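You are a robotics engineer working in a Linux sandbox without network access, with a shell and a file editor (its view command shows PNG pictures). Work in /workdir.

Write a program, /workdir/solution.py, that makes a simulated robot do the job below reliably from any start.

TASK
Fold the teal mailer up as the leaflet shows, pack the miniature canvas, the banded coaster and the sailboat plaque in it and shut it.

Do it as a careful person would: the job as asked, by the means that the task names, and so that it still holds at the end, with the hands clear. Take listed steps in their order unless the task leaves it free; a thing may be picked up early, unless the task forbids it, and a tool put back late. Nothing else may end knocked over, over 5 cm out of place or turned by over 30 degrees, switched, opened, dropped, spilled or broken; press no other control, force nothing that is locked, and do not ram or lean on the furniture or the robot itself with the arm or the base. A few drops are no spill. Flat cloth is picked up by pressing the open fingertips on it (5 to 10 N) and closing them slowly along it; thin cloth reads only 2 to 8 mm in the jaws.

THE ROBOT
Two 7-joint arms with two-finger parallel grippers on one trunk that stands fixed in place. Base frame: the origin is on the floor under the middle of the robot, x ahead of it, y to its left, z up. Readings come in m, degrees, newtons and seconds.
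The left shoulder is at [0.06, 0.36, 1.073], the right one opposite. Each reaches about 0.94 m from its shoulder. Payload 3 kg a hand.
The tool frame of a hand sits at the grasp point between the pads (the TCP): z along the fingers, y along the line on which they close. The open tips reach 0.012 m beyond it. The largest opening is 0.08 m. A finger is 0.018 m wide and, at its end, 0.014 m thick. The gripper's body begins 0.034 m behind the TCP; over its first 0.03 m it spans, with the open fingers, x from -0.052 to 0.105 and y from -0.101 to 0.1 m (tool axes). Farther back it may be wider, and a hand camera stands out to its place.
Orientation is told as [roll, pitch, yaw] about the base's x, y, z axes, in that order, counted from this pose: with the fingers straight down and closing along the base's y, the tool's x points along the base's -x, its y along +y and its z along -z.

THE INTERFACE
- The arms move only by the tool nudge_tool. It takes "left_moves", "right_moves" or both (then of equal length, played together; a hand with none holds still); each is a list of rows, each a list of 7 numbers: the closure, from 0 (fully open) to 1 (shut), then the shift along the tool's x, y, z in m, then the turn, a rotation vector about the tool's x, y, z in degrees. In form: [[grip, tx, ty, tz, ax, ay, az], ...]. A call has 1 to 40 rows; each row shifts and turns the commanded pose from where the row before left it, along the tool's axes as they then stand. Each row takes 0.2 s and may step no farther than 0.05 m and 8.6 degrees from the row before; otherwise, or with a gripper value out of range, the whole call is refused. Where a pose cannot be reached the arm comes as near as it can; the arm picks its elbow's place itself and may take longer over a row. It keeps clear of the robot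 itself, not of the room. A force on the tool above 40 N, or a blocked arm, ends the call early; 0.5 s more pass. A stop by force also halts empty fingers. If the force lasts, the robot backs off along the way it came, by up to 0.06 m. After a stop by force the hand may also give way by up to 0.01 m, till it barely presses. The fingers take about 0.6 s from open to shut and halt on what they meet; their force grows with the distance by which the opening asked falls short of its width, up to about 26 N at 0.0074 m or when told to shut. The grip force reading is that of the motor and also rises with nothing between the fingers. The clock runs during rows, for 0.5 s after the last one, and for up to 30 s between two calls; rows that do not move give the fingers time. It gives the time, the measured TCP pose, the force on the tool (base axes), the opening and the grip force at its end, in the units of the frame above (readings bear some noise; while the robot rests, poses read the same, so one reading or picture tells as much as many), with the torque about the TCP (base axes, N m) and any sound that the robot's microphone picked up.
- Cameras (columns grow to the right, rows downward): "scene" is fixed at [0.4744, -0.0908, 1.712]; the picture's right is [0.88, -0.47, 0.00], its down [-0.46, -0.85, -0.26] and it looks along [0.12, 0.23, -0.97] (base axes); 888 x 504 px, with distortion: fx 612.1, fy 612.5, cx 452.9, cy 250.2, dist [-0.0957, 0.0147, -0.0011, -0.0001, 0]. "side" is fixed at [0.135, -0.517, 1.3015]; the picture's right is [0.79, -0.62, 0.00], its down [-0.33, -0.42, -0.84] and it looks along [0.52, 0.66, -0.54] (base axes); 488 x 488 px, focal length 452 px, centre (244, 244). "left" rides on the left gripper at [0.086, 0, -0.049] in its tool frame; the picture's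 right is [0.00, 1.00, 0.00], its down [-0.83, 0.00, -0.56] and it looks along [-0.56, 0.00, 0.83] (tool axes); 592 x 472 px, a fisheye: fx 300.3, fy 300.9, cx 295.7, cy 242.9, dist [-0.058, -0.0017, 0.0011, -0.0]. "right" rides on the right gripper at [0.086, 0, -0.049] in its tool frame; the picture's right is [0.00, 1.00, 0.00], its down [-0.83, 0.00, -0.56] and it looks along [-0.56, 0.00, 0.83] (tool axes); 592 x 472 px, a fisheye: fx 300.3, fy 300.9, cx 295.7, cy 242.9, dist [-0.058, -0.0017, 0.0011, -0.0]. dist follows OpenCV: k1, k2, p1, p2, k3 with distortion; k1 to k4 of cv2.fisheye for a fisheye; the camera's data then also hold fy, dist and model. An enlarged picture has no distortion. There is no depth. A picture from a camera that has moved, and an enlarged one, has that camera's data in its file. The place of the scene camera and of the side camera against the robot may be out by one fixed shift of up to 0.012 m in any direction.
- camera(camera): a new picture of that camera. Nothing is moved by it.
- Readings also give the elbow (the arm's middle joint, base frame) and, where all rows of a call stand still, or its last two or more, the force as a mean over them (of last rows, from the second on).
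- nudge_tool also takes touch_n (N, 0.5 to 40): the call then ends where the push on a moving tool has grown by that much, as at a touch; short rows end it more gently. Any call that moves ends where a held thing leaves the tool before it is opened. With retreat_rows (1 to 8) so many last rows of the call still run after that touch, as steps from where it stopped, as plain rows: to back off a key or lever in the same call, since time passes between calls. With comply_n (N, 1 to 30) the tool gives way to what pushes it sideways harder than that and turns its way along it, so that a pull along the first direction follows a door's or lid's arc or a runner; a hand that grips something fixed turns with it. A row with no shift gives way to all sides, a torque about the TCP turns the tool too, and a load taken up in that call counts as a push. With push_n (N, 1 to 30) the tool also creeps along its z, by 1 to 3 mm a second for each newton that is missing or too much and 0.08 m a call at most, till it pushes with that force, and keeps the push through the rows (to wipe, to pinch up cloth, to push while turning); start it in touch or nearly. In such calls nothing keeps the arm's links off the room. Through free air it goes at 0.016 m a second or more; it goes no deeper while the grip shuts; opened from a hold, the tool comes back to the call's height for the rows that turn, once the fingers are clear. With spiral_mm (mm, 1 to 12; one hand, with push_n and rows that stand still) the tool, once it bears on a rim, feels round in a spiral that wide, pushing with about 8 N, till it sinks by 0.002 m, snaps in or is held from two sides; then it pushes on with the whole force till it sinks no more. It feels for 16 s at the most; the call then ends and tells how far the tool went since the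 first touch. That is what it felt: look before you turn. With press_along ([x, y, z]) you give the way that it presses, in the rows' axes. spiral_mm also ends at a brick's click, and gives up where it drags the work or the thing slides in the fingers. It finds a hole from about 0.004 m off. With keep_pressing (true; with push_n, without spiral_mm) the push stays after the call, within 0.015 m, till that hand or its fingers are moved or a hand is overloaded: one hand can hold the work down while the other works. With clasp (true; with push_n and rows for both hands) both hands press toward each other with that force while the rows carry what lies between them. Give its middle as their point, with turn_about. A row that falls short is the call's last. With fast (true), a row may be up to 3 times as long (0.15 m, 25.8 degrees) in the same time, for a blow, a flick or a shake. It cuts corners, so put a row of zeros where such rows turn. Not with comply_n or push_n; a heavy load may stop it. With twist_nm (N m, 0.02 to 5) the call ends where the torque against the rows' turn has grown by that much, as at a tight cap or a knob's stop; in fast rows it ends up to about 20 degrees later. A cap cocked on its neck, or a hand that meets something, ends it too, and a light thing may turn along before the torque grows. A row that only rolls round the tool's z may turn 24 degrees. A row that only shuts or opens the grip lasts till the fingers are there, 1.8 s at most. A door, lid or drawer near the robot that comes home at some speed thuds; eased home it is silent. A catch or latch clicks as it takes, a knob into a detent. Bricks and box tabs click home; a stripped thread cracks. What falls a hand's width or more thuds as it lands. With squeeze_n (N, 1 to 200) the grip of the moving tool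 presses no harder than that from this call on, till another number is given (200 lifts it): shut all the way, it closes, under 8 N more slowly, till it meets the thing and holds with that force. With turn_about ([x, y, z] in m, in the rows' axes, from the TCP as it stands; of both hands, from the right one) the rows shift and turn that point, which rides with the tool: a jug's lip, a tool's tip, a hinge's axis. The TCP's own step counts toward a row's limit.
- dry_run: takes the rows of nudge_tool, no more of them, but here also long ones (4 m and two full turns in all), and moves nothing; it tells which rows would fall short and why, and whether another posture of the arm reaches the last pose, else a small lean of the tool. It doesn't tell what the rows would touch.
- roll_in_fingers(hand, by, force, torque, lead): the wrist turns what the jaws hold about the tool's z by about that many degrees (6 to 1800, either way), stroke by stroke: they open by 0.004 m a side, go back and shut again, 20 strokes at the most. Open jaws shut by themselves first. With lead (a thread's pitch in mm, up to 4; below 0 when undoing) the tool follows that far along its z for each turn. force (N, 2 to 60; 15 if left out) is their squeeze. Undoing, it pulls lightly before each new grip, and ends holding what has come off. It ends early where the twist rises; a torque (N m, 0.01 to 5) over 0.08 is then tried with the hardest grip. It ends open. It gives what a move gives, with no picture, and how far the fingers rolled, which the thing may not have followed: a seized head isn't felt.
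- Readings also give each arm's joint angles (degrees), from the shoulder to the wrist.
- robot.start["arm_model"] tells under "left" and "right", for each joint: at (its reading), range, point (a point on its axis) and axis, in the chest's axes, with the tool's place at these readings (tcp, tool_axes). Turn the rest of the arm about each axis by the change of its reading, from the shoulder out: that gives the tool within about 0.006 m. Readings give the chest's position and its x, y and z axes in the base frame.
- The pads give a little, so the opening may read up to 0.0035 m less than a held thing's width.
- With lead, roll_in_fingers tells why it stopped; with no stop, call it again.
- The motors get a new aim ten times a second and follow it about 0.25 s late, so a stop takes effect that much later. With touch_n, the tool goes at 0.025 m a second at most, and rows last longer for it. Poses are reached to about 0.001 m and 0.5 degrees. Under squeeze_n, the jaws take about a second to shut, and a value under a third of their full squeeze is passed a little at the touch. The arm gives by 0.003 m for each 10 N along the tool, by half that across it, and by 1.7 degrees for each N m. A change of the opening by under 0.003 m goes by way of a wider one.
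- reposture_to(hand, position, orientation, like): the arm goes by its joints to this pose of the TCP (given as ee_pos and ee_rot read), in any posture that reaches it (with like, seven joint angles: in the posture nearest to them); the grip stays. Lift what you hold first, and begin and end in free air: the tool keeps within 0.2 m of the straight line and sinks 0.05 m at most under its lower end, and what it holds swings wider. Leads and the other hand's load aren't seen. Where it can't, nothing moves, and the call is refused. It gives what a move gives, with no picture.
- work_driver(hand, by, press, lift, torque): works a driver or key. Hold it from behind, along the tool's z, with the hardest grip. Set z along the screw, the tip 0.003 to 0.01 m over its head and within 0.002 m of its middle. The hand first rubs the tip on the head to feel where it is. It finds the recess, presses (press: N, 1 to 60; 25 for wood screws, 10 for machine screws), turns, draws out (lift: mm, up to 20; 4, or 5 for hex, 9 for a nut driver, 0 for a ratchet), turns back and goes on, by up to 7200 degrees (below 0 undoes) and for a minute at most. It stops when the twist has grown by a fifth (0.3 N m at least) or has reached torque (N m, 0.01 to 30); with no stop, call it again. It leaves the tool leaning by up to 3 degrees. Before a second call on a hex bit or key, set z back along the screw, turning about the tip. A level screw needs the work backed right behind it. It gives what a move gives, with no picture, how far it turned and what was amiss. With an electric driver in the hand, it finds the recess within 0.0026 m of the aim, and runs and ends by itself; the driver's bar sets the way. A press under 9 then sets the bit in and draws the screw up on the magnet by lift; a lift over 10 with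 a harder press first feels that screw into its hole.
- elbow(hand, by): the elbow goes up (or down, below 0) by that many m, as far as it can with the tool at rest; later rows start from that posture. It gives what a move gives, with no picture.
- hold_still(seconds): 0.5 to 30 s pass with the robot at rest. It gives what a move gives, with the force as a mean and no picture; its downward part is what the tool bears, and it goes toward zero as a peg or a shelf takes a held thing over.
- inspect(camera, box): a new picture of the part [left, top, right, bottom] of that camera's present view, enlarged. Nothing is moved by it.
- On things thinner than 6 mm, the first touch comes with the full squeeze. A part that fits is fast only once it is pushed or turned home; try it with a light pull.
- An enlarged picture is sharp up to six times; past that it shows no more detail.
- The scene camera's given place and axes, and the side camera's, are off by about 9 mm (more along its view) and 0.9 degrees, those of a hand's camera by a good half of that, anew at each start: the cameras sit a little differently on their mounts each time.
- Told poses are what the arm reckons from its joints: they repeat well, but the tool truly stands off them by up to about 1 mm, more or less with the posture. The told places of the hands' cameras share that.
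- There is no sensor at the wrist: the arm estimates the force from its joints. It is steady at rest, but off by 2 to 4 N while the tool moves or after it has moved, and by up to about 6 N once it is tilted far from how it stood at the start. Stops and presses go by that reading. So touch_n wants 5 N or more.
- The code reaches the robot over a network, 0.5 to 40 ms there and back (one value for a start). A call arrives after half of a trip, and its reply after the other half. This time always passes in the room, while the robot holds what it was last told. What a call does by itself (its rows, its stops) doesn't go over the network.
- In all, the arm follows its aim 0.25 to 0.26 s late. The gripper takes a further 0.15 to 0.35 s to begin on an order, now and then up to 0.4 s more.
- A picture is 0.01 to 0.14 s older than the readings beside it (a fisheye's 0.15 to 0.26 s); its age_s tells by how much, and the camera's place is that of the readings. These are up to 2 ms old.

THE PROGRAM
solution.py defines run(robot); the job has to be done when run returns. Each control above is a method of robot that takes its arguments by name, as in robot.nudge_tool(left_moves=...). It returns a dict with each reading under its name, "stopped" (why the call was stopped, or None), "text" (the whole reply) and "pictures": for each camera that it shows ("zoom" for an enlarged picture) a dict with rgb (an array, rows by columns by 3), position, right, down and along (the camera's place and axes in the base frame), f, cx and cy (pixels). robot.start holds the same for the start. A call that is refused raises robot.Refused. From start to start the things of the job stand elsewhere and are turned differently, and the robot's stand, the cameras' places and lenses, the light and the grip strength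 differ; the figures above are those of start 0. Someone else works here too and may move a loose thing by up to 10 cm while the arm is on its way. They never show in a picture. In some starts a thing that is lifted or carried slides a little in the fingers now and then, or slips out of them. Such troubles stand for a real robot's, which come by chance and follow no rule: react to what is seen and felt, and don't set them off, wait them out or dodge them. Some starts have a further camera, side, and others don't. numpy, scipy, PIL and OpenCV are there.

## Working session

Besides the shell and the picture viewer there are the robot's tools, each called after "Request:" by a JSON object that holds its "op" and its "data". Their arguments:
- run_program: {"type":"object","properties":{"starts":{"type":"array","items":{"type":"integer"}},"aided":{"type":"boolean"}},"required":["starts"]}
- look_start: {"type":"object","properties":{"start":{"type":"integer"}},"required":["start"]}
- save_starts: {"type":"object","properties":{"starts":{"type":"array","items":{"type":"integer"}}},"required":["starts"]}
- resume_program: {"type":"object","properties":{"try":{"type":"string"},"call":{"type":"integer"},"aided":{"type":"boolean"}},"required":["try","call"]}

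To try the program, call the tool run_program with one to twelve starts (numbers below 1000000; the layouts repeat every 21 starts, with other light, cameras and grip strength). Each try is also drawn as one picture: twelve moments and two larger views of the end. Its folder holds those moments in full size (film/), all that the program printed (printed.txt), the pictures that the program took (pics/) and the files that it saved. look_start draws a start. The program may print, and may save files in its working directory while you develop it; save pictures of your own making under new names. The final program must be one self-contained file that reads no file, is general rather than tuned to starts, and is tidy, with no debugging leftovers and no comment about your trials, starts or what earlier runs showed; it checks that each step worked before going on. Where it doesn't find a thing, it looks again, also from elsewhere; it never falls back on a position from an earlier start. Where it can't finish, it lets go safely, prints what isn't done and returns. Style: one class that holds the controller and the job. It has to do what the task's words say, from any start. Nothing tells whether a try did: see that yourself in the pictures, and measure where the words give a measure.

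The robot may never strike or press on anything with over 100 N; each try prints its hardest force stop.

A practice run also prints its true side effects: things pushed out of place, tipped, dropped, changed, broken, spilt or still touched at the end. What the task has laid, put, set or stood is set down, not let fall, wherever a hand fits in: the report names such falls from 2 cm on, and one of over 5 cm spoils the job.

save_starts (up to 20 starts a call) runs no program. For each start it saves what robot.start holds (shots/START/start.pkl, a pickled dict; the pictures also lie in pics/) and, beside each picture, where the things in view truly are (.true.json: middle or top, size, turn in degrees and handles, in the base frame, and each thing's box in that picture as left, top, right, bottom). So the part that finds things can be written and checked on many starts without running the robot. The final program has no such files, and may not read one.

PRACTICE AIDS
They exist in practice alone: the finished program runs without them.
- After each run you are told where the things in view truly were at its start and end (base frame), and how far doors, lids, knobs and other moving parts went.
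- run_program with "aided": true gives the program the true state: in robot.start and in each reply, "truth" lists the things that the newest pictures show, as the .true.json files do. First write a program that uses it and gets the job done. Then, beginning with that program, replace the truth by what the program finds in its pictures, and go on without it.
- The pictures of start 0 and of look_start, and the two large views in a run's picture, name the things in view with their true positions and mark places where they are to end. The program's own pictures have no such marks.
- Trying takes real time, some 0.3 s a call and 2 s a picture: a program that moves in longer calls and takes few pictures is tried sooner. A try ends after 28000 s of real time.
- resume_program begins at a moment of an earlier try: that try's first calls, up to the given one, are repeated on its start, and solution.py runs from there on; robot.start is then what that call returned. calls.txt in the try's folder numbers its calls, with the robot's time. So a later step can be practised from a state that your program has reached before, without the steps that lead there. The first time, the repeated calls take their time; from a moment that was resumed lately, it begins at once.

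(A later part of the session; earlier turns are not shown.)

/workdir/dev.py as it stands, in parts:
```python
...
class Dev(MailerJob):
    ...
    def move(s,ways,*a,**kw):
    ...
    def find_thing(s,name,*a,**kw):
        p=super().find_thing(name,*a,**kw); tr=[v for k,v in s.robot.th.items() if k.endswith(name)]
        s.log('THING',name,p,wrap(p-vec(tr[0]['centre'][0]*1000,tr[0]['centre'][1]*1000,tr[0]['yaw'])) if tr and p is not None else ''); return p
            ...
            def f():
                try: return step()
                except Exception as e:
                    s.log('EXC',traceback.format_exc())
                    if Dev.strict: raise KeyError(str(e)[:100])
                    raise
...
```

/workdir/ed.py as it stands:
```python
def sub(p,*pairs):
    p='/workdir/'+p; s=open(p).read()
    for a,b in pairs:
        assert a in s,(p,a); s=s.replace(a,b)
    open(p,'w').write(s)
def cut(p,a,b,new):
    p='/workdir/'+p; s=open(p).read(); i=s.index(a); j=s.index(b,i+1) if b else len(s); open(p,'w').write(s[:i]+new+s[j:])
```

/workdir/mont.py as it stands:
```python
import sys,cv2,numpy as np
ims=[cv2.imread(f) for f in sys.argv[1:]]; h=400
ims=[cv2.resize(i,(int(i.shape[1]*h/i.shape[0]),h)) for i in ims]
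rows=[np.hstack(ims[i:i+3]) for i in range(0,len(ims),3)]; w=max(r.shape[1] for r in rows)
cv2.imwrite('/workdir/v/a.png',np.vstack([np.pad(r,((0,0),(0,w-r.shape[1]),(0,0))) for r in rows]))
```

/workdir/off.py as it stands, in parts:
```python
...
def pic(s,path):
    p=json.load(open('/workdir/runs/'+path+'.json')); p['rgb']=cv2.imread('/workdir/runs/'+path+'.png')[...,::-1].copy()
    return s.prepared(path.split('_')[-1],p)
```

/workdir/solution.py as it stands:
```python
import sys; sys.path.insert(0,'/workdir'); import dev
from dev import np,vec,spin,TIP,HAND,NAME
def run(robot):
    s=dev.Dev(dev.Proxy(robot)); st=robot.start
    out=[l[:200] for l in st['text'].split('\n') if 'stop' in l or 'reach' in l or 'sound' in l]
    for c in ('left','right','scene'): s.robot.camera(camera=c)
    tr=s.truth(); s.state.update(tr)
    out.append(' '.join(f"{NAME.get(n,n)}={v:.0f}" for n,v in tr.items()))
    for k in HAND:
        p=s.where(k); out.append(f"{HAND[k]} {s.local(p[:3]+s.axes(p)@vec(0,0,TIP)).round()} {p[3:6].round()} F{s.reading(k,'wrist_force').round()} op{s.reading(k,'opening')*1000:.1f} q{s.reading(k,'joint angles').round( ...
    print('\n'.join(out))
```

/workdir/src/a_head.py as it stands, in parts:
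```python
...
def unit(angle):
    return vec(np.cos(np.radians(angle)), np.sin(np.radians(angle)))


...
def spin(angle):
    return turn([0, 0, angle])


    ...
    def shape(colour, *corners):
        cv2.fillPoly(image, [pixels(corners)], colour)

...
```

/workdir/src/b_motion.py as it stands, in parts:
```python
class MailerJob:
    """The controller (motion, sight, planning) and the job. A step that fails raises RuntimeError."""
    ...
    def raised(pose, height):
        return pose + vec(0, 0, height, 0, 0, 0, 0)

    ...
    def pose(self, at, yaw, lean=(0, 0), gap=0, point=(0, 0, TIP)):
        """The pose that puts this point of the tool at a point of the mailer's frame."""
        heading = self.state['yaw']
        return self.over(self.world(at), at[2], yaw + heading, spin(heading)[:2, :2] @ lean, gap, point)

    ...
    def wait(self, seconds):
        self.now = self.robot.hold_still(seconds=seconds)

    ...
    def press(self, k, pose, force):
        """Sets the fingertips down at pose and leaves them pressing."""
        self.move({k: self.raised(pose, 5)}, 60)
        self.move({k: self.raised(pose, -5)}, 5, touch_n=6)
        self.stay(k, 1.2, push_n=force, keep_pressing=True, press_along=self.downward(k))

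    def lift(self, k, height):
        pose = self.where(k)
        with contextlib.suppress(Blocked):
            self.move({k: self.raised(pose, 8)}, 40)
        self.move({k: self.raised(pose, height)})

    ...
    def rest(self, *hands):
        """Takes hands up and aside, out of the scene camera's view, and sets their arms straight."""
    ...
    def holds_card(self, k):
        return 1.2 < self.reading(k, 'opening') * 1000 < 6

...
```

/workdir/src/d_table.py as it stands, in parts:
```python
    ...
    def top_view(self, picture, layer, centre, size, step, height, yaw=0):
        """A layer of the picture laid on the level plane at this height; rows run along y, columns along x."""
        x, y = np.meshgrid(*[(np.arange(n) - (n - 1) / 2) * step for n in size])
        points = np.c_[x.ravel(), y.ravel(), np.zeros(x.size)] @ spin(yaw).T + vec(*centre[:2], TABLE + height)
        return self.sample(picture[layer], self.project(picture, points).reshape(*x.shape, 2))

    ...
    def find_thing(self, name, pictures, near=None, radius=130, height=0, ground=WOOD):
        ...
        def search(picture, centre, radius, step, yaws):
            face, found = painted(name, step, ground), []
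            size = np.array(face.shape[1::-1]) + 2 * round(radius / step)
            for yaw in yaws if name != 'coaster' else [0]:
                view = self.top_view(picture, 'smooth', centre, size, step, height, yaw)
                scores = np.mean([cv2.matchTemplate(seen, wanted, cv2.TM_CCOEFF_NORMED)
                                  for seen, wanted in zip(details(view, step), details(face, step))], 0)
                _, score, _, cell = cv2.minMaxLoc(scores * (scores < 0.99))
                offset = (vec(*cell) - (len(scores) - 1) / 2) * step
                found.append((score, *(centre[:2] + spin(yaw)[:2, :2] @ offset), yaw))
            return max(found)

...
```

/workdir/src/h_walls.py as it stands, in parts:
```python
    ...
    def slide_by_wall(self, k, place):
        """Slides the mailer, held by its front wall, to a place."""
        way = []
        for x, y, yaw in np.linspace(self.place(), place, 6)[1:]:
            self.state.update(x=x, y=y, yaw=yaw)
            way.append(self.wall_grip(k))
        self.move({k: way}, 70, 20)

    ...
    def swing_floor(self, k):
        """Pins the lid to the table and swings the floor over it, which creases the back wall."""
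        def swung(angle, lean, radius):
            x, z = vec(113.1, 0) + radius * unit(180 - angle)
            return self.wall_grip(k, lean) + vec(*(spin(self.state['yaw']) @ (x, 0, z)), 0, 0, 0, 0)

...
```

View /workdir/v/a.png

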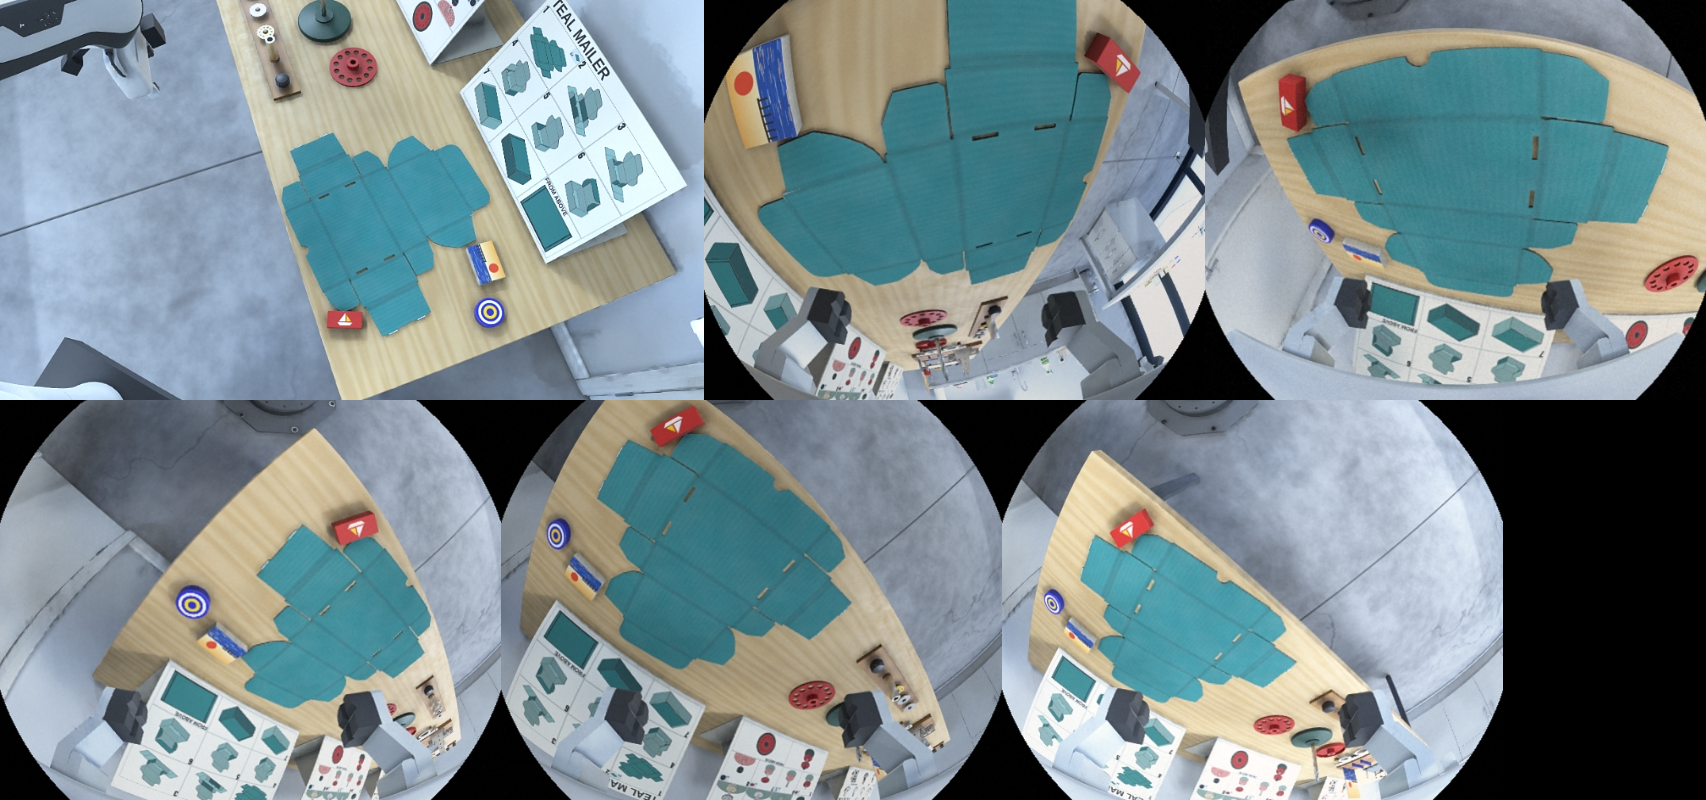

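```bash
cd /workdir; cat off.py | head -40; cat build.py; ls shots | tr '\n' ' '; ls shots/18 shots/18/pics
```

```text
import json,pickle,sys
from dev import *
class R: start={'t':0}
def job(ck):
    s=MailerJob(R); s.__dict__.update(pickle.load(open('/workdir/runs/'+ck,'rb'))); return s
def pic(s,path):
    p=json.load(open('/workdir/runs/'+path+'.json')); p['rgb']=cv2.imread('/workdir/runs/'+path+'.png')[...,::-1].copy()
    return s.prepared(path.split('_')[-1],p)
import glob
def source(): return ''.join(open(f).read() for f in sorted(glob.glob('/workdir/src/*.py')))
if __name__=='__main__': open('/workdir/solution.py','w').write(source())
0 1 10 11 12 13 14 15 16 17 18 19 2 20 21 22 23 24 25 26 27 28 29 3 30 31 32 33 34 35 36 37 38 39 4 5 6 7 8 9 shots/18:
pics
start.pkl

shots/18/pics:
000_left.json
000_left.png
000_left.true.json
000_right.json
000_right.png
000_right.true.json
000_scene.json
000_scene.png
000_scene.true.json
000_side.json
000_side.png
000_side.true.json
```

```bash
cd /workdir; cat > t4.py <<'E'
from off import *
import glob,time
from scipy import ndimage
import dev
G=MailerJob.find_thing.__globals__
painted,details,THINGS,WOOD=G['painted'],G['details'],G['THINGS'],G['WOOD']
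def cands(s,name,picture,centre=(600,0),radius=450,hide=None):
    height=THINGS[name][2]
    def search(centre,radius,step,yaws):
        face,found=painted(name,step,WOOD),[]
        size=np.array(face.shape[1::-1])+2*round(radius/step)
        for yaw in yaws if name!='coaster' else [0]:
            view=s.top_view(picture,'smooth',centre,size,step,height,yaw)
            scores=np.mean([cv2.matchTemplate(a,b,cv2.TM_CCOEFF_NORMED) for a,b in zip(details(view,step),details(face,step))],0)
            for _ in range(3 if step==3 else 1):
                _,score,_,cell=cv2.minMaxLoc(scores*(scores<0.99))
                found.append((score,*(centre[:2]+spin(yaw)[:2,:2]@((vec(*cell)-(len(scores)-1)/2)*step)),yaw))
                cv2.circle(scores,cell,15,0,-1)
        return sorted(found)[::-1]
    out=[];kept=[]
    for c in search(vec(*centre),radius,3,range(0,360,10)):
        if any(np.hypot(c[1]-k[1],c[2]-k[2])<45 for k in kept): continue
        kept.append(c)
        _,x,y,yaw=search(vec(*c[1:3]),6,1,c[3]+np.arange(-9,10,3))[0]
        sc,x,y,yaw=search(vec(x,y),1.5,.5,yaw+np.arange(-2,2.1))[0]
        face=painted(name,1,(0,0,0)); mask=ndimage.binary_erosion(face.sum(2)>150,iterations=2)
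        view=s.top_view(picture,'smooth',(x,y),face.shape[1::-1],1,height,yaw)
        a,b=view[mask],face[mask]; 
        like=np.corrcoef(a.ravel(),b.ravel())[0,1]
        out.append((round(c[0],2),round(sc,2),round(like,2),round(x),round(y)))
        if len(kept)==3: break
    return out
if __name__=='__main__':
    s=MailerJob(R)
    for p in '028_scene 024_right 036_right 043_right 046_right'.split():
        P=pic(s,'127_start102/pics/'+p)
        for n in THINGS: print(p,n,cands(s,n,P))
E
python3 t4.py | sed 's/np.float64//g'
```

```text
028_scene coaster [(0.9, 0.92, (0.98), 553, -222), (0.62, 0.0, (nan), 308, -296), (0.54, 0.0, (nan), 290, -254)]
028_scene plaque [(0.86, 0.0, (nan), 190, -64), (0.78, 0.75, (0.99), 427, 17), (0.74, 0.0, (nan), 196, -4)]
028_scene canvas [(0.88, 0.85, (0.97), 640, -183), (0.78, 0.0, (nan), 261, -240), (0.67, 0.0, (nan), 204, -121)]
024_right coaster [(0.68, 0.0, (nan), 418, -164), (0.58, 0.0, (nan), 142, -62), (0.52, 0.0, (nan), 710, -316)]
024_right plaque [(0.96, 0.0, (nan), 352, -113), (0.79, 0.0, (nan), 245, -94), (0.74, 0.0, (nan), 190, -68)]
024_right canvas [(0.91, 0.0, (nan), 107, 241), (0.89, 0.0, (nan), 195, -86), (0.88, 0.0, (nan), 606, -366)]
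036_right coaster [(0.78, 0.87, (0.96), 554, -214), (0.52, 0.0, (nan), 166, -98), (0.52, 0.0, (nan), 146, -20)]
036_right plaque [(0.82, 0.0, (nan), 138, 5), (0.78, 0.0, (nan), 154, -213), (0.71, 0.67, (0.98), 425, 27)]
036_right canvas [(0.9, 0.85, (0.97), 642, -174), (0.89, 0.0, (nan), 80, 115), (0.67, 0.0, (nan), 364, 555)]
043_right coaster [(0.89, 0.82, (0.91), 550, -219), (0.56, 0.0, (nan), 188, 422), (0.54, 0.0, (nan), 224, 356)]
043_right plaque [(0.8, 0.0, (nan), 201, 417), (0.78, 0.77, (0.99), 422, 22), (0.69, 0.0, (nan), 243, 293)]
043_right canvas [(0.92, 0.88, (0.97), 638, -178), (0.84, 0.0, (nan), 243, 283), (0.82, 0.0, (nan), 264, -18)]
046_right coaster [(0.79, 0.73, (0.82), 553, -222), (0.53, 0.0, (nan), 152, 274), (0.5, 0.0, (nan), 254, -404)]
046_right plaque [(0.82, 0.0, (nan), 540, -587), (0.77, 0.75, (0.98), 425, 20), (0.75, 0.0, (nan), 117, 45)]
046_right canvas [(0.93, 0.84, (0.95), 641, -181), (0.73, 0.0, (nan), 473, -572), (0.72, 0.0, (nan), 133, 173)]
numpy/lib/_function_base_impl.py:3065: RuntimeWarning: invalid value encountered in divide
  c /= stddev[:, None]
numpy/lib/_function_base_impl.py:3066: RuntimeWarning: invalid value encountered in divide
  c /= stddev[None, :]
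```

```bash
cd /workdir; python3 - <<'E'
from ed import sub
sub('src/d_table.py',
('''                _, score, _, cell = cv2.minMaxLoc(scores * (scores < 0.99))
''','''                in_view = self.top_view(picture, 'valid', centre, scores.shape, step, height, yaw) > 0.5
                _, score, _, cell = cv2.minMaxLoc(scores * (scores < 0.99) * in_view)
'''))
E
cat > t5.py <<'E'
from off import *
import glob,time
s=MailerJob(R)
for p in '028_scene 024_right 036_right 043_right 046_right'.split():
    P=pic(s,'127_start102/pics/'+p)
    print(p,[None if (f:=s.find_thing(n,[P])) is None else f.round().tolist() for n in ('coaster','plaque','canvas')])
P=pic(s,'127_start102/pics/028_scene'); print(s.find_thing('plaque',[P],vec(430,20)))
E
python3 t5.py; cat src/h_walls.py
```

```text
028_scene [[553.0, -222.0, 0.0], [427.0, 17.0, 294.0], [640.0, -183.0, 220.0]]
024_right [None, [423.0, 26.0, 293.0], [642.0, -177.0, 220.0]]
036_right [[554.0, -214.0, 0.0], [425.0, 27.0, 294.0], [642.0, -174.0, 220.0]]
043_right [[550.0, -219.0, 0.0], [422.0, 22.0, 294.0], [638.0, -178.0, 221.0]]
046_right [[553.0, -222.0, 0.0], [425.0, 20.0, 294.0], [641.0, -181.0, 221.0]]
[426.8545  17.2059 294.    ]

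    # ------------------------------------------------------------------ front wall, back wall and ears

    def wall_push(self, angle, y, lean, gap, radius):
        """The lead hand's near fingertip on the outside of the front wall, when that is folded by angle."""
        k = self.lead
        x, z = vec(-56.5, 1.5) + radius * unit(180 - angle) + 1.5 * unit(270 - angle)
        return self.pose((x, y * k, z), -90 * k, (lean[0], lean[1] * k), gap, (0, -k * gap / 2, TIP))

    def wall_grip(self, k, lean=0, gap=0, radius=46, out=0):
        """Hand k's fingers about the front wall, which leans in by lean; clear of the ear once that is folded."""
        y = (58 if self.state.get(('front ear', k), 0) > 30 else 70) + out
        x, z = vec(-56.5, 1.5) + radius * unit(90 - lean)
        return self.pose((x, y * k, z), -90 * k, (lean, 15 * k), gap, (0, 0, 0))

    def take_wall(self, k):
        """Pinches the front wall and sets it upright."""
        lean = self.state['front'] - 90
        if not self.pinch(k, [self.wall_grip(k, lean, 50, 115), self.wall_grip(k, lean, 50)]):
            raise RuntimeError('the fingers did not get hold of the front wall')
        self.move({k: self.wall_grip(k)}, 60)
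        self.state['front'] = 90

    def let_go_wall(self, k):
        self.move({k: [self.wall_grip(k, -3, 40)] * 2 + [self.wall_grip(k, -3, 40, 78, 6), self.wall_grip(k, -3, 40, 125, 72)]})

    def slide_by_wall(self, k, place):
        """Slides the mailer, held by its front wall, to a place."""
        way = []
        for x, y, yaw in np.linspace(self.place(), place, 6)[1:]:
            self.state.update(x=x, y=y, yaw=yaw)
            way.append(self.wall_grip(k))
        self.move({k: way}, 70, 20)

    def hold_down(self, k, force):
        """Presses on side k's inner wall, which lies flat."""
        pose = self.pose((0, 178 * k, CARD), -90 * k, (0, 15 * k), 80, (9, 0, TIP))
        self.move({k: self.raised(pose, 60)})
        self.press(k, pose, force)

    def raise_front(self):
        """Hooks the overhanging front wall with a pad and overfolds it, while the other hand holds the blank."""
        def edge(angle, out=0, up=0):
            x, z = vec(-54.5 - out + 3.5 * max(0, 1 - angle / 70), up - 6.5) + 58 * unit(180 - angle) + 1.5 * unit(270 - angle)
            return self.pose((x, 45 * k, z), -90 * k, (-14, k * angle / 20), 80, (0, -40 * k, TIP))

        def push(angle):
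            return self.wall_push(angle, 45, (-14, 5), 80, 48)

        k = self.lead
        hold = self.pose((94, -68 * k, CARD), 90 * k, (0, -22 * k), 80, (9, 0, TIP))
        self.move({-k: self.raised(hold, 110), k: self.viewpoint(k)})
        self.move({-k: self.raised(hold, 40)})
        self.press(-k, hold, 19)
        self.look([k], {'front': (self.state.get('front', 0),)})
        for _ in range(3):
            start = self.state['front'] if self.state['front'] > 8 else 0
            self.move({k: [edge(start, 15, 80), edge(start, 15, 12)]})
            self.move({k: edge(start, 13)}, 30)
            self.move({k: edge(start)}, 20)
            way = [self.where(k) + edge(start + 10) - edge(start)] + [edge(a) for a in np.arange(start + 20, 101, 10)]
            self.move({k: way + [push(a) for a in (115, 130, 140, 146)]}, 60)
            self.wait(5)
            self.move({k: [push(a) for a in (120, 100, 80, 60)] + [self.raised(push(60), 50)]}, 120)
            self.look([k], {'front': (80, 50, 25, 0)})
            if self.state['front'] > 65:
                return
        raise RuntimeError('the front wall did not stay up')

    def swing_floor(self, k):
        """Pins the lid to the table and swings the floor over it, which creases the back wall."""
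        def swung(angle, lean, radius):
            x, z = vec(113.1, 0) + radius * unit(180 - angle)
            return self.wall_grip(k, lean) + vec(*(spin(self.state['yaw']) @ (x, 0, z)), 0, 0, 0, 0)

        self.slide_by_wall(k, self.pinned)
        pin = self.pose((196, -98 * k, CARD), 175 * k, (8, -12 * k), 0, (9, 14 * k, TIP))
        self.move({-k: [self.pose((170, -130 * k, 100), 135 * k, (5, -15 * k)), self.raised(pin, 50)]})
        self.press(-k, pin, 16)
        with contextlib.suppress(Blocked):
            self.move({k: [swung(a, max(0, 0.15 * (a - 70)), 114) for a in range(10, 141, 10)]}, 80)
        self.wait(5)
        self.move({k: [swung(a, 0.15 * (a - 70), 114) for a in range(130, 89, -10)]}, 100)
        self.move({-k: [self.raised(self.where(-k), 10), self.pose((215, -140 * k, 70), 175 * k, (8, -12 * k)),
                        self.pose((190, -290 * k, 200), 130 * k, (0, -10 * k))]})
        way = [swung(a, -a * (90 - a) / 90, 115) for a in range(80, -1, -10)]
        self.move({k: way[:-2]}, 80)
        if self.move({k: way[-2:]}, 25, touch_n=9):
            self.stay(k, 1, 12)
            self.pinch(k, [self.wall_grip(k, 0, 12)])
        if not self.holds_card(k):
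            raise RuntimeError('the front wall slipped from the fingers')

    def raise_back(self):
        k = self.lead
        if self.state['front'] < 60:
            self.crease_front()
        self.take_wall(k)
        self.lift(-k, 90)
        if self.state.get('back', 0) < 40:
            self.swing_floor(k)
        self.rest(-k)
        self.slide_by_wall(k, self.bench)
        self.look([-k], {'front': (90,), 'back': (67, 45, 0), 'lid': (0, 20)})
        if self.state['back'] < 40:
            raise RuntimeError('the back wall did not stay up')

    def crease_front(self):
        """Presses the front wall, which was bent back as a handle, down once more."""
        def push(angle, radius=48, y=-22):
            return self.wall_push(angle, y, (-22, 8), 50, radius)

        k = self.lead
        held = self.holds_card(k)
        start = 35 if held else self.state['front']
        below = max(start - 17, 12)
        self.hold_down(-k, 21)
        if held:
            self.move({k: [self.wall_grip(k, -22), self.wall_grip(k, -22, 50)]})
        else:
            self.move({k: self.raised(push(below, 78, 55), 80)})
        self.move({k: [self.raised(push(below, 78, 55), 8), push(below, 78), push(below, 53), push(start + 5, 52)]})
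        self.move({k: [push(a, 54 - 0.06 * a) for a in (45, 60, 75, 90, 105, 120, 132, 142) if a > start + 15]}, 100)
        inward = self.axes(self.where(k)).T @ spin(self.state['yaw']) @ (0.5, 0, -0.87)
        self.stay(k, 5, push_n=10, press_along=inward.tolist())
        self.move({k: [push(a) for a in (130, 110, 90, 70)] + [self.raised(push(70), 60)]}, 120)
        self.lift(-k, 80)
        self.look([k, -k], {'front': (83, 55)})
        if self.state['front'] < 68:
            raise RuntimeError('the front wall did not stay up')

    def ear_axes(self, wall, k, angle):
        """An ear's corner at the floor, and the ways up its crease, along it and out of its outer face."""
        end, (cos, sin) = 1 if wall == 'back' else -1, unit(self.state[wall])
        inward, side = vec(-end * sin, 0, cos), vec(0, k, 0)
        along, out = np.array([unit(angle), unit(angle - 90)]) @ [side, inward]
        return vec(56.5 * end, 90 * k, 1.5), vec(end * cos, 0, sin), along, out

    def push_back_ear(self, k):
        """One finger pushes the ear round from behind, past the lid's wing."""
        def push(angle, height, yaw, x, y, away=0, lifted=0):
            corner, up, along, out = self.ear_axes('back', k, angle)
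            bulk = abs(self.axes(vec(0, 0, 0, yaw * k, x, y * k)).T @ out) @ (9, 7, 4)
            return self.pose(corner + height * up + (42 - 0.06 * angle) * along + (1.5 + away + bulk) * out,
                             yaw * k, (x, y * k), 60, (0, 37 * k, TIP - 4 + lifted))

        way = ((0, 37, -72, -7, 30), (25, 33, -65, -7, 32), (50, 29, -50, -10, 32), (75, 29, -42, -8, 28),
               (100, 32, -30, -10, 22), (118, 35, -24, -12, 18), (134, 37, -20, -14, 14))
        self.move({k: [push(*way[0], 10, lifted) for lifted in (70, 0)]})
        self.move({k: [push(*step) for step in way]}, 60)
        self.wait(3)
        self.move({k: [push(*step) for step in way[5:2:-1]] + [push(*way[3], 4, 60)]}, 100)

    def twist_front_ear(self, k):
        """The fingers pinch the ear and twist it round: a push would only tilt the wall."""
        def grip(angle, gap=0, height=44):
            pose = self.pose(corner + height * up + 32 * along, -90 * k, (self.state['front'] - 90, 0), gap, (0, 0, 0))
            return self.turned(pose, corner, -k * angle * up)

        corner, up, along, _ = self.ear_axes('front', k, 0)
        start = self.state.get(('front ear', k), 0)
        if self.pinch(k, [grip(start, 40, 110), grip(start, 40)]):
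            self.move({k: [grip(angle) for angle in np.linspace(start, 136, 9)]}, 60)
            self.wait(3)
            self.move({k: [grip(angle) for angle in (120, 100, 82)]}, 60)
            start = 82
        self.move({k: [grip(start, 30)] * 4 + [grip(start, 30, 110)]})

    def fold_ear(self, wall, k):
        ear = f'{wall} ear', k
        for tries in itertools.count():
            if self.state.get(ear, 0) > (66 if tries < 2 else 52):
                return
            if tries == 3:
                raise RuntimeError(f'a {wall} ear did not stay folded')
            (self.push_back_ear if wall == 'back' else self.twist_front_ear)(k)
            self.look([k], {ear: (80, 55, 30, 0)}, 3, x=-30 if wall == 'back' else 30)

    def fold_ears(self):
        for k in (self.lead, -self.lead):
            self.hold_down(-k, 16)
            self.look([k], drift=3)
            self.fold_ear('back', k)
            self.fold_ear('front', k)
            self.lift(-k, 80)
            self.look([1, -1])
```

```bash
cd /workdir; cat runs/126_start108/printed.txt; ls runs/126_start108/pics | grep png | awk -F_ '$1>=130 && $1<420' | sed 's/.png//' | tr '\n' ' '; sed -n '/def measure/,$p' src/c_sight.py
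```

```text
Trying again: the mailer was lost from sight.
Trying again: stopped in row 11 (left hand): the force on the tool passed its limit at 40 N (the readings are from after the stop); the commanded pose is now the measured one.
Trying again: stopped in row 12 (right hand): the force on the tool passed its limit at 40 N (the readings are from after the stop); the commanded pose is now the measured one.
Trying again: a pose was out of reach.
Trying again: stopped in row 2 (right hand): the force on the tool passed its limit at 46 N (the readings are from after the stop); the commanded pose is now the measured one.
Trying again: stopped in row 3 (right hand): the force on the tool passed its limit at 40 N (the readings are from after the stop); the commanded pose is now the measured one.
Stopped: the hand did not get over the coaster. Not done: pack the things, place the tray, shut the lid.
130_scene 140_right 141_scene 165_left 166_scene 169_left 170_scene 173_left 174_scene 187_left 188_right 189_scene 200_left 201_scene 216_right 217_left 218_scene 225_right 226_scene 241_left 242_right 243_scene 250_right 251_scene 258_right 259_scene 269_right 270_scene 275_left 276_right 277_scene 284_left 285_scene 299_left 300_right 301_scene 308_right 309_scene 314_left 315_right 316_scene 323_left 324_scene 331_left 332_scene 341_left 342_scene 347_left 348_right 349_scene 360_right 361_scene 365_left 366_right 367_scene 382_right 383_scene 390_left 391_scene     def measure(self, cameras, expected=None, drift=6):
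        """Measures the mailer's place and creases; expected gives the likely angles of those just worked on."""
        expected = expected or {}
        pictures = self.snap(*cameras)
        state = {**self.state, **{name: angles[0] for name, angles in expected.items()}}
        spread = {'x': drift, 'y': drift, 'yaw': drift / 2, **{
            name: 15 if name in expected else 4 if name in self.state else 0.5 for name in PANELS if name != 'floor'}}

        def attempt(start):
            fitted, met = self.fit(pictures, start, spread)
            hits, count = np.sum(list(met.values()), 0)
            return hits / max(count, 200), {name: fitted[name] for name in start}

        share, state = attempt(state)
        for name, angles in expected.items():
            for angle in angles[1:]:
                other, guess = attempt({**state, name: angle})
                if other > share + 0.015:
                    share, state = other, guess
        if share > 0.35:
            self.state = state
        return share > 0.35

    def viewpoint(self, k, height=190, x=-30):
        return self.unfolded(k, self.pose((x, 180 * k, height), -90 * k, (0, 15 * k), 80))

    def look(self, hands, expected=None, drift=6, height=190, x=-30):
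        """Takes these hands beside the mailer and measures it, from other places if need be."""
        for back, up in ((0, 0), (40, 40), (-30, 80)):
            self.move({k: self.viewpoint(k, height + up, x - back) for k in hands})
            for k in hands:
                self.untwist(k)
            if self.measure([HAND[k] for k in hands] + ['scene'], expected, drift):
                return
            drift += 10
        raise RuntimeError('the mailer was lost from sight')
```

```bash
cd /workdir; P=runs/126_start108/pics; python3 mont.py $P/187_left.png $P/189_scene.png $P/200_left.png $P/216_right.png $P/218_scene.png $P/225_right.png $P/241_left.png $P/243_scene.png $P/250_right.png $P/258_right.png $P/270_scene.png $P/269_right.png; python3 -c "
import cv2;i=cv2.imread('v/a.png');cv2.imwrite('v/a.png',cv2.resize(i,None,fx=.85,fy=.85))"
```

```text
(no output)
```

View /workdir/v/a.png

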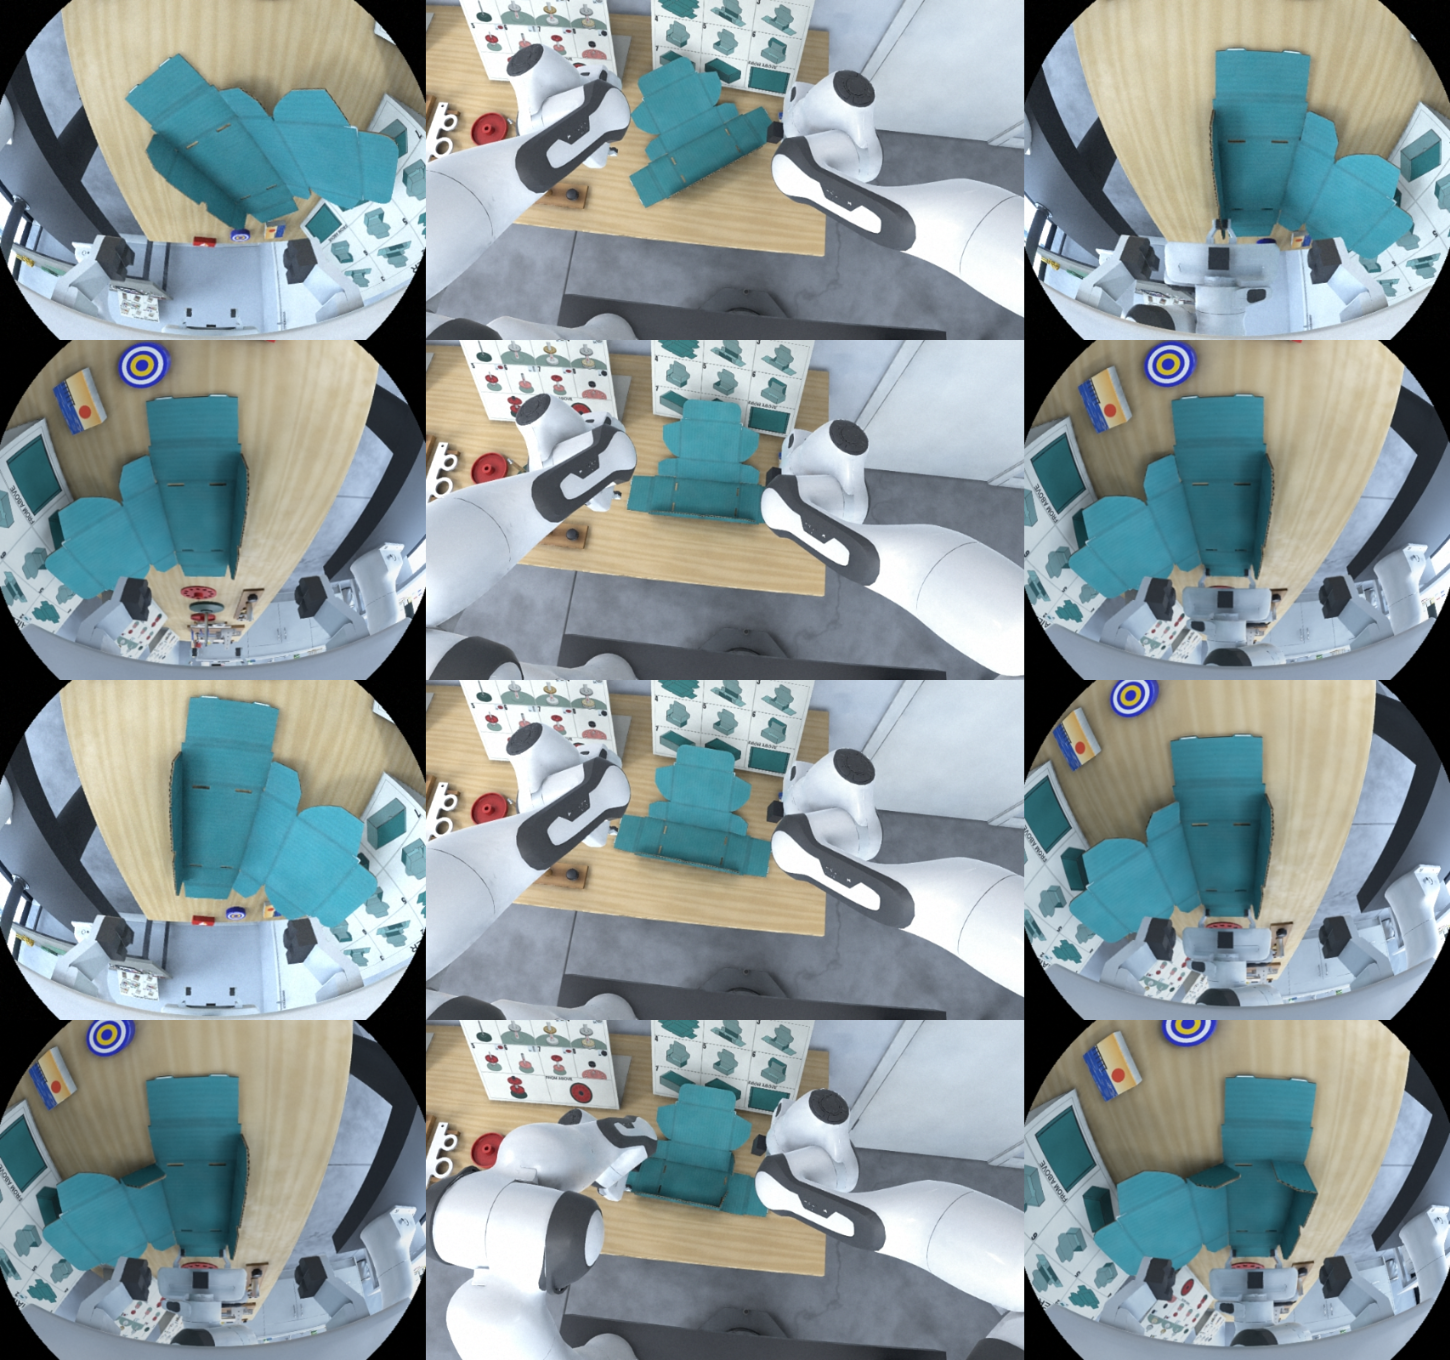

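```bash
cd /workdir; P=runs/126_start108/pics; python3 mont.py $P/140_right.png $P/141_scene.png $P/165_left.png $P/166_scene.png $P/169_left.png $P/174_scene.png; sed -n 120,165p runs/126_start108/calls.txt | awk '{printf "%s:%s:%s ",$1,$2,substr($4,1,4)}'; python3 -c "
import cv2;i=cv2.imread('v/a.png');cv2.imwrite('v/a.png',cv2.resize(i,None,fx=.85,fy=.85))"
```

```text
120:206.7:came 121:209.1:nudg 122:210.3:nudg 123:211.3:nudg 124:212.0:nudg 125:213.1:nudg 126:214.6:nudg 127:217.5:nudg 128:218.9:nudg 129:221.4:nudg 130:223.2:nudg 131:229.4:nudg 132:230.2:nudg 133:235.7:hold 134:238.2:nudg 135:240.7:nudg 136:244.8:nudg 137:247.9:nudg 138:251.5:nudg 139:253.2:nudg 140:254.2:hold 141:254.2:came 142:254.3:came 143:255.8:nudg 144:256.8:hold 145:256.8:came 146:256.8:came 147:258.6:nudg 148:259.6:hold 149:259.6:came 150:259.6:came 151:261.8:nudg 152:262.5:nudg 153:263.2:nudg 154:265.5:nudg 155:266.4:nudg 156:267.7:nudg 157:269.6:nudg 158:274.1:nudg 159:277.5:repo 160:280.6:nudg 161:281.6:hold 162:281.6:came 163:281.7:came 164:281.7:came 165:286.3:nudg 
```

View /workdir/v/a.png

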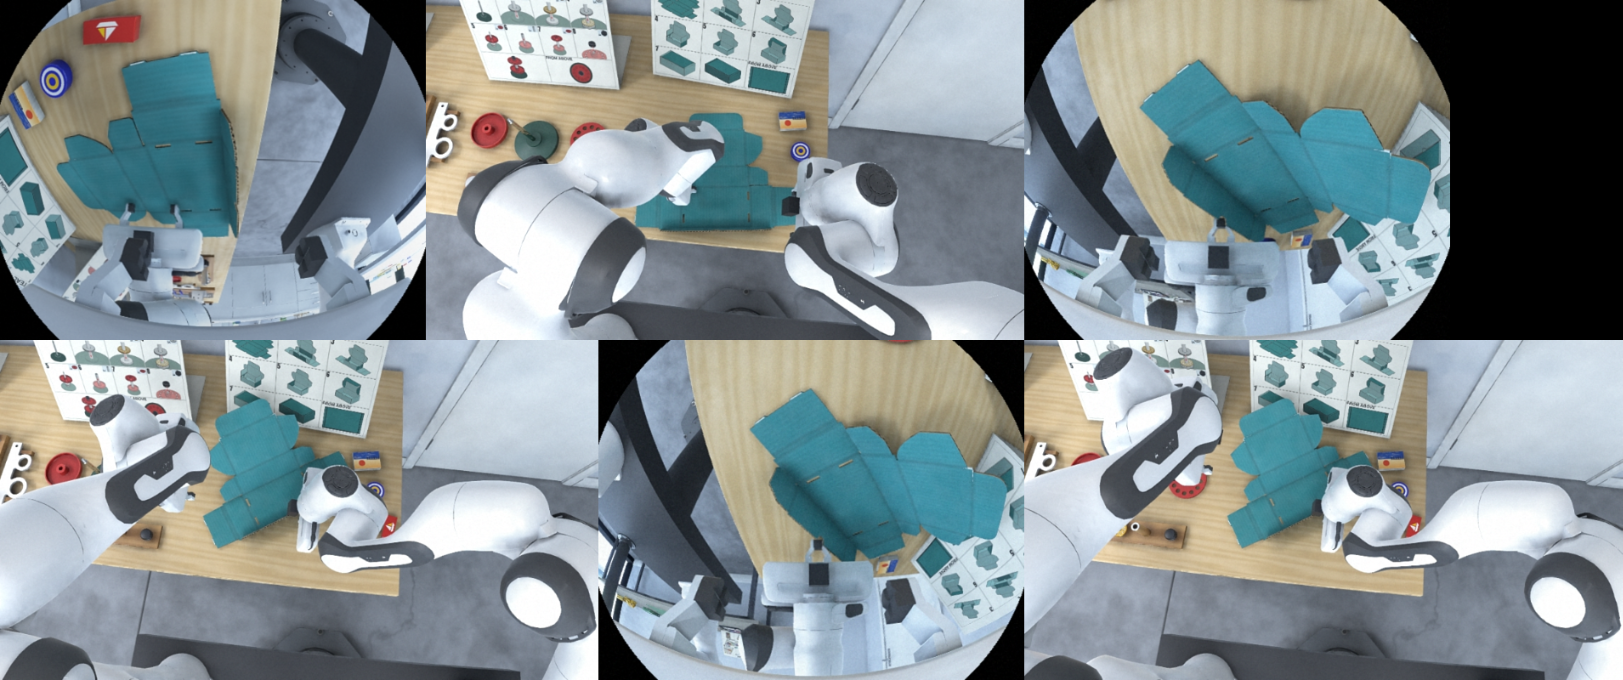

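```bash
cd /workdir; python3 - <<'E'
from ed import sub,cut
sub('src/h_walls.py',
('''        self.slide_by_wall(k, self.pinned)
        pin = self.pose((196, -98 * k, CARD), 175 * k, (8, -12 * k), 0, (9, 14 * k, TIP))
        self.move({-k: [self.pose((170, -130 * k, 100), 135 * k, (5, -15 * k)), self.raised(pin, 50)]})
        self.press(-k, pin, 16)
''','''        def pin(angle=0, up=0):
            x, z = vec(56.6, CARD + up) + 139.4 * unit(angle)
            return self.pose((x, -98 * k, z), 175 * k, (8, -12 * k), 0, (9, 14 * k, TIP))

        start = self.state.get('back', 0)
        if start > 8:   # the lid stands in the air: the pin takes it down
            self.rest(-k)
            self.slide_by_wall(k, self.pinned)
            self.move({-k: [self.pose((110, -170 * k, 230), 135 * k, (5, -15 * k)), pin(start + 12, 45)]})
            self.move({-k: [pin(angle, 20) for angle in np.linspace(start + 8, 0, 7)]}, 80)
        else:
            self.slide_by_wall(k, self.pinned)
            self.move({-k: [self.pose((170, -130 * k, 100), 135 * k, (5, -15 * k)), pin(0, 50)]})
        self.press(-k, pin(), 16)
'''),
('''        self.wait(5)
        self.move({k: [swung(a, 0.15 * (a - 70), 114) for a in range(130, 89, -10)]}, 100)
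''','''        self.wait(5)
        if not self.holds_card(k):
            self.lift(k, 60)
            self.move({-k: [pin(angle, 20) for angle in range(0, 61, 15)] + [pin(75, 60)]}, 80)
            raise RuntimeError('the front wall slipped from the fingers')
        self.move({k: [swung(a, 0.15 * (a - 70), 114) for a in range(130, 89, -10)]}, 100)
'''),
("if self.state.get('back', 0) < 40:\n            self.swing_floor(k)","if self.state.get('back', 0) < 56:\n            self.swing_floor(k)"),
("if self.state['back'] < 40:\n            raise","if self.state['back'] < 52:\n            raise"))
E
cat stub.sh; cat dev.py; grep CHECKPOINT runs/127_start10*/log.txt | cut -c1-100
```

```text
#!/bin/bash
# stub.sh "steps" [ck patterns]
cat > /workdir/solution.py <<F
import sys; sys.path.insert(0,'/workdir'); import dev
run=dev.runner($1,'$2')
F
"""dev harness: logs, truth comparison, checkpoints"""
import pickle,time,traceback,sys
sys.path.insert(0,'/workdir')
import build
exec(compile(build.source(),'/workdir/all.py','exec'))
np.set_printoptions(precision=1,suppress=True,linewidth=200)
from lib import SHORT
CODE={'front':'F','back':'B','lid':'lid','tuck':'tuck'}
class Proxy:
    def __init__(s,r): s.r=r; s.n=0; s.th={}; s.fresh=set(); s.start=r.start; s.Refused=r.Refused; s.note(r.start)
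    def note(s,r):
        for t in r.get('truth',[]): s.th[t['name']]=t; s.fresh.add(t['name'])
        return r
    def __getattr__(s,name):
        def call(**kw): s.n+=1; return s.note(getattr(s.r,name)(**kw))
        return call
class Dev(MailerJob):
    looks=0
    def log(s,*a): print(f"[{s.now['t']:.0f} #{s.robot.n}]",*a,file=open('log.txt','a'))
    def truth(s):
        th=s.robot.th; out={}
        if 'teal mailer' in s.robot.fresh:
            m=th['teal mailer']; out=dict(x=m['centre'][0]*1000,y=m['centre'][1]*1000,yaw=wrap(m['yaw']+90))
        for k,v in SHORT.items():
            if 'teal mailer '+k in s.robot.fresh: out[KEY[v]]=th['teal mailer '+k]['now']
        return out
    def move(s,ways,*a,**kw):
        f=sys._getframe(1); names=[]
        while f and len(names)<2:
            if f.f_code.co_name not in ('move','<dictcomp>'): names.append(f.f_code.co_name)
            f=f.f_back
        try: return super().move(ways,*a,**kw)
        finally:
            o=''
            for k in ways:
                p=s.where(k); o+=f" |{HAND[k][0].upper()} {s.local(p[:3]+s.axes(p)@vec(0,0,TIP)).round().astype(int)} F{(spin(-s.state['yaw'])@s.reading(k,'wrist_force')).round().astype(int)} op{s.reading(k,'opening')*1000:.1f} q{s.reading(k,'joint angles').round().astype(int)}"
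            ex=[l.replace('the force on the tool','F').replace(', approached as far as the arm can','')[:130 if 'reach' in l else 60] for l in s.now['text'].split('\n') if not l.startswith(('t:','left_','right_','chest','stops so far','left joints','right joints'))]
            s.log('  '+'<'.join(names),' '.join(o.split()),*ex)
            if s.trace:
                s.robot.fresh=set(); keep=s.now
                for c in s.trace.split(): s.robot.camera(camera=c)
                tr=s.truth(); s.log('     TRUE',*[f"{NAME.get(n,n)}={v:.0f}" for n,v in tr.items() if NAME.get(n,n) in s.show.split()],*[f"{n[-6:]}{(spin(-tr['yaw'])@(vec(*s.robot.th[n]['centre'])*1000-vec(tr['x'],tr['y'],740))).round().astype(int)}" for n in s.robot.fresh if n[-6:] in('plaque','canvas','oaster') and 'x' in tr])
    trace=''; show='x y yaw B lid tuck wL wR'
    def snap(s,*c):
        s.robot.fresh=set(); s.last=super().snap(*c); return s.last
    cheat=False; strict=False
    def measure(s,cameras,expected=None,drift=6):
        prior=dict(s.state); t=time.time(); ok=super().measure(cameras,expected,drift); tr=s.truth(); st=s.state
        f=sys._getframe(1); who=f.f_back.f_code.co_name if f.f_code.co_name=='look' else f.f_code.co_name
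        raw=[{k:v for k,v in p.items() if k not in ('smooth','teal','contrast','valid','clear')} for p in s.last]
        pickle.dump(dict(pictures=raw,prior=prior,expected=expected,drift=drift,fit=st,truth=tr,mounts=s.mounts,who=who),open(f'look{s.robot.n:04d}.pkl','wb'))
        s.log('FIT',who,ok,' '.join(f"{NAME.get(n,n)}={st[n]:.0f}"+(f"({wrap(st[n]-tr[n]):+.0f})" if n in tr and abs(wrap(st[n]-tr[n]))>1.5 else '') for n in st if n in ('x','y','yaw') or n in (expected or {}) or abs(st[n]-prior[n])>2.5 or n in tr and abs(st[n]-tr[n])>2.5))
        if s.cheat and tr: s.state={**prior,**st,**{n:v for n,v in tr.items() if n in st or n in (expected or {})}}; return True
        return ok
    def find_thing(s,name,*a,**kw):
        p=super().find_thing(name,*a,**kw); tr=[v for k,v in s.robot.th.items() if k.endswith(name)]
        s.log('THING',name,p,wrap(p-vec(tr[0]['centre'][0]*1000,tr[0]['centre'][1]*1000,tr[0]['yaw'])) if tr and p is not None else ''); return p
    def see_blank(s,k):
        super().see_blank(k); tr=s.truth(); s.log('BLANK',s.place(),[round(tr.get(n,0)) for n in ('x','y','yaw')])
    def plan_places(s):
        super().plan_places(); s.log('PLAN',s.place(),s.brink,s.pinned,s.bench)
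    def save(s,name):
        d={k:v for k,v in s.__dict__.items() if k not in ('robot','now','last')}; pickle.dump(d,open(f'ck_{name}.pkl','wb')); s.log('CHECKPOINT',name,s.robot.n,{NAME.get(k,k):round(v) for k,v in s.truth().items()})
KEY={'F':'front','B':'back','lid':'lid','tuck':'tuck'}
for k,c in ((1,'L'),(-1,'R')): KEY.update({c+'o':('outer',k),c+'t':('rim',k),c+'i':('inner',k),'e'+c+'F':('front ear',k),'e'+c+'B':('back ear',k),'w'+c:('wing',k)})
NAME={v:k for k,v in KEY.items()}
def runner(steps=None,ck=None):
    def run(robot):
        s=Dev(Proxy(robot))
        if ck:
            import glob
            found=[(abs(int(m[1])-robot.start['t']),f[:-7]+'ck_'+m[3]+'.pkl',int(m[2])) for pat in ck.split() for f in glob.glob(f'/workdir/runs/{pat}*/log.txt') for m in re.finditer(r'\[(\d+) #(\d+)\] CHECKPOINT (\w+)',open(f).read())]
            dt,path,s.robot.n=min(found); print('resumed',path[14:],round(dt,1)); s.__dict__.update(pickle.load(open(path,'rb')))
        table=dict(zip(ALL,s.steps().values()))
        def logged(step):
            def f():
                try: return step()
                except Exception as e:
                    s.log('EXC',traceback.format_exc())
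                    if Dev.strict: raise KeyError(str(e)[:100])
                    raise
            return f
        try:
            for st in steps or ALL:
                if st in table: s.attempt(logged(table[st][0]),table[st][1]); s.save(st)
                else: eval('s.'+st)
            if st=='shut': s.withdraw()
            print('OK',round(s.now['t']))
        except Exception as e:
            s.log(traceback.format_exc()); print('FAILED',st,round(s.now['t']),repr(e)[:200])
    return run
ALL=['lay_out','raise_front','raise_back','crease_front','fold_ears','fold_sidem1','fold_side1','pack_all','place_tray','shut']
runs/127_start103/log.txt:[58 #43] CHECKPOINT lay_out 43 {'x': 562, 'y': 121, 'yaw': -4, 'F': 0, 'B'
runs/127_start103/log.txt:[88 #62] CHECKPOINT raise_front 62 {'x': 574, 'y': 117, 'yaw': 2, 'F': 75,
runs/127_start103/log.txt:[133 #83] CHECKPOINT raise_back 83 {'x': 558, 'y': 122, 'yaw': 0, 'F': 90,
runs/127_start103/log.txt:[159 #99] CHECKPOINT crease_front 99 {'x': 560, 'y': 122, 'yaw': 0, 'Lo': 
runs/127_start103/log.txt:[272 #173] CHECKPOINT fold_ears 173 {'x': 559, 'y': 121, 'yaw': 0, 'Lo': 0
runs/127_start103/log.txt:[360 #222] CHECKPOINT fold_sidem1 222 {'x': 563, 'y': 118, 'yaw': 0, 'Lt':
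runs/127_start103/log.txt:[438 #267] CHECKPOINT fold_side1 267 {'x': 562, 'y': 114, 'yaw': 0, 'Lo': 
runs/127_start103/log.txt:[543 #357] CHECKPOINT pack_all 357 {'x': 563, 'y': 118, 'yaw': 0, 'F': 89,
runs/127_start103/log.txt:[543 #357] CHECKPOINT place_tray 357 {'x': 563, 'y': 118, 'yaw': 0, 'F': 8
runs/127_start103/log.txt:[620 #415] CHECKPOINT shut 415 {'x': 569, 'y': 124, 'yaw': -3, 'Lo': 90, '
runs/127_start106/log.txt:[52 #35] CHECKPOINT lay_out 35 {'x': 368, 'y': 134, 'yaw': -1, 'F': 0, 'B'
runs/127_start106/log.txt:[82 #54] CHECKPOINT raise_front 54 {'x': 378, 'y': 130, 'yaw': 4, 'F': 77,
runs/127_start106/log.txt:[130 #75] CHECKPOINT raise_back 75 {'x': 527, 'y': 150, 'yaw': 0, 'F': 91,
runs/127_start106/log.txt:[158 #92] CHECKPOINT crease_front 92 {'x': 529, 'y': 150, 'yaw': 0, 'Lo': 
runs/127_start108/log.txt:[173 #99] CHECKPOINT lay_out 99 {'x': 416, 'y': 131, 'yaw': 1, 'F': 0, 'B'
runs/127_start108/log.txt:[203 #118] CHECKPOINT raise_front 118 {'x': 427, 'y': 128, 'yaw': 6, 'F': 
runs/127_start108/log.txt:[249 #139] CHECKPOINT raise_back 139 {'x': 558, 'y': 171, 'yaw': 0, 'F': 9
runs/127_start108/log.txt:[276 #156] CHECKPOINT crease_front 156 {'x': 559, 'y': 171, 'yaw': 0, 'Lo'
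runs/127_start108/log.txt:[374 #222] CHECKPOINT fold_ears 222 {'x': 560, 'y': 172, 'yaw': 0, 'Lo': 0
runs/127_start108/log.txt:[460 #272] CHECKPOINT fold_sidem1 272 {'x': 562, 'y': 169, 'yaw': 0, 'Lt':
runs/127_start108/log.txt:[544 #325] CHECKPOINT fold_side1 325 {'x': 563, 'y': 169, 'yaw': 0, 'Lo': 
runs/127_start108/log.txt:[664 #426] CHECKPOINT pack_all 426 {'x': 480, 'y': 182, 'yaw': 0, 'F': 89,
runs/127_start108/log.txt:[684 #438] CHECKPOINT place_tray 438 {'x': 491, 'y': 69, 'yaw': 0, 'F': 89
runs/127_start108/log.txt:[758 #496] CHECKPOINT shut 496 {'x': 491, 'y': 83, 'yaw': -4, 'Lo': 90, 'L
```

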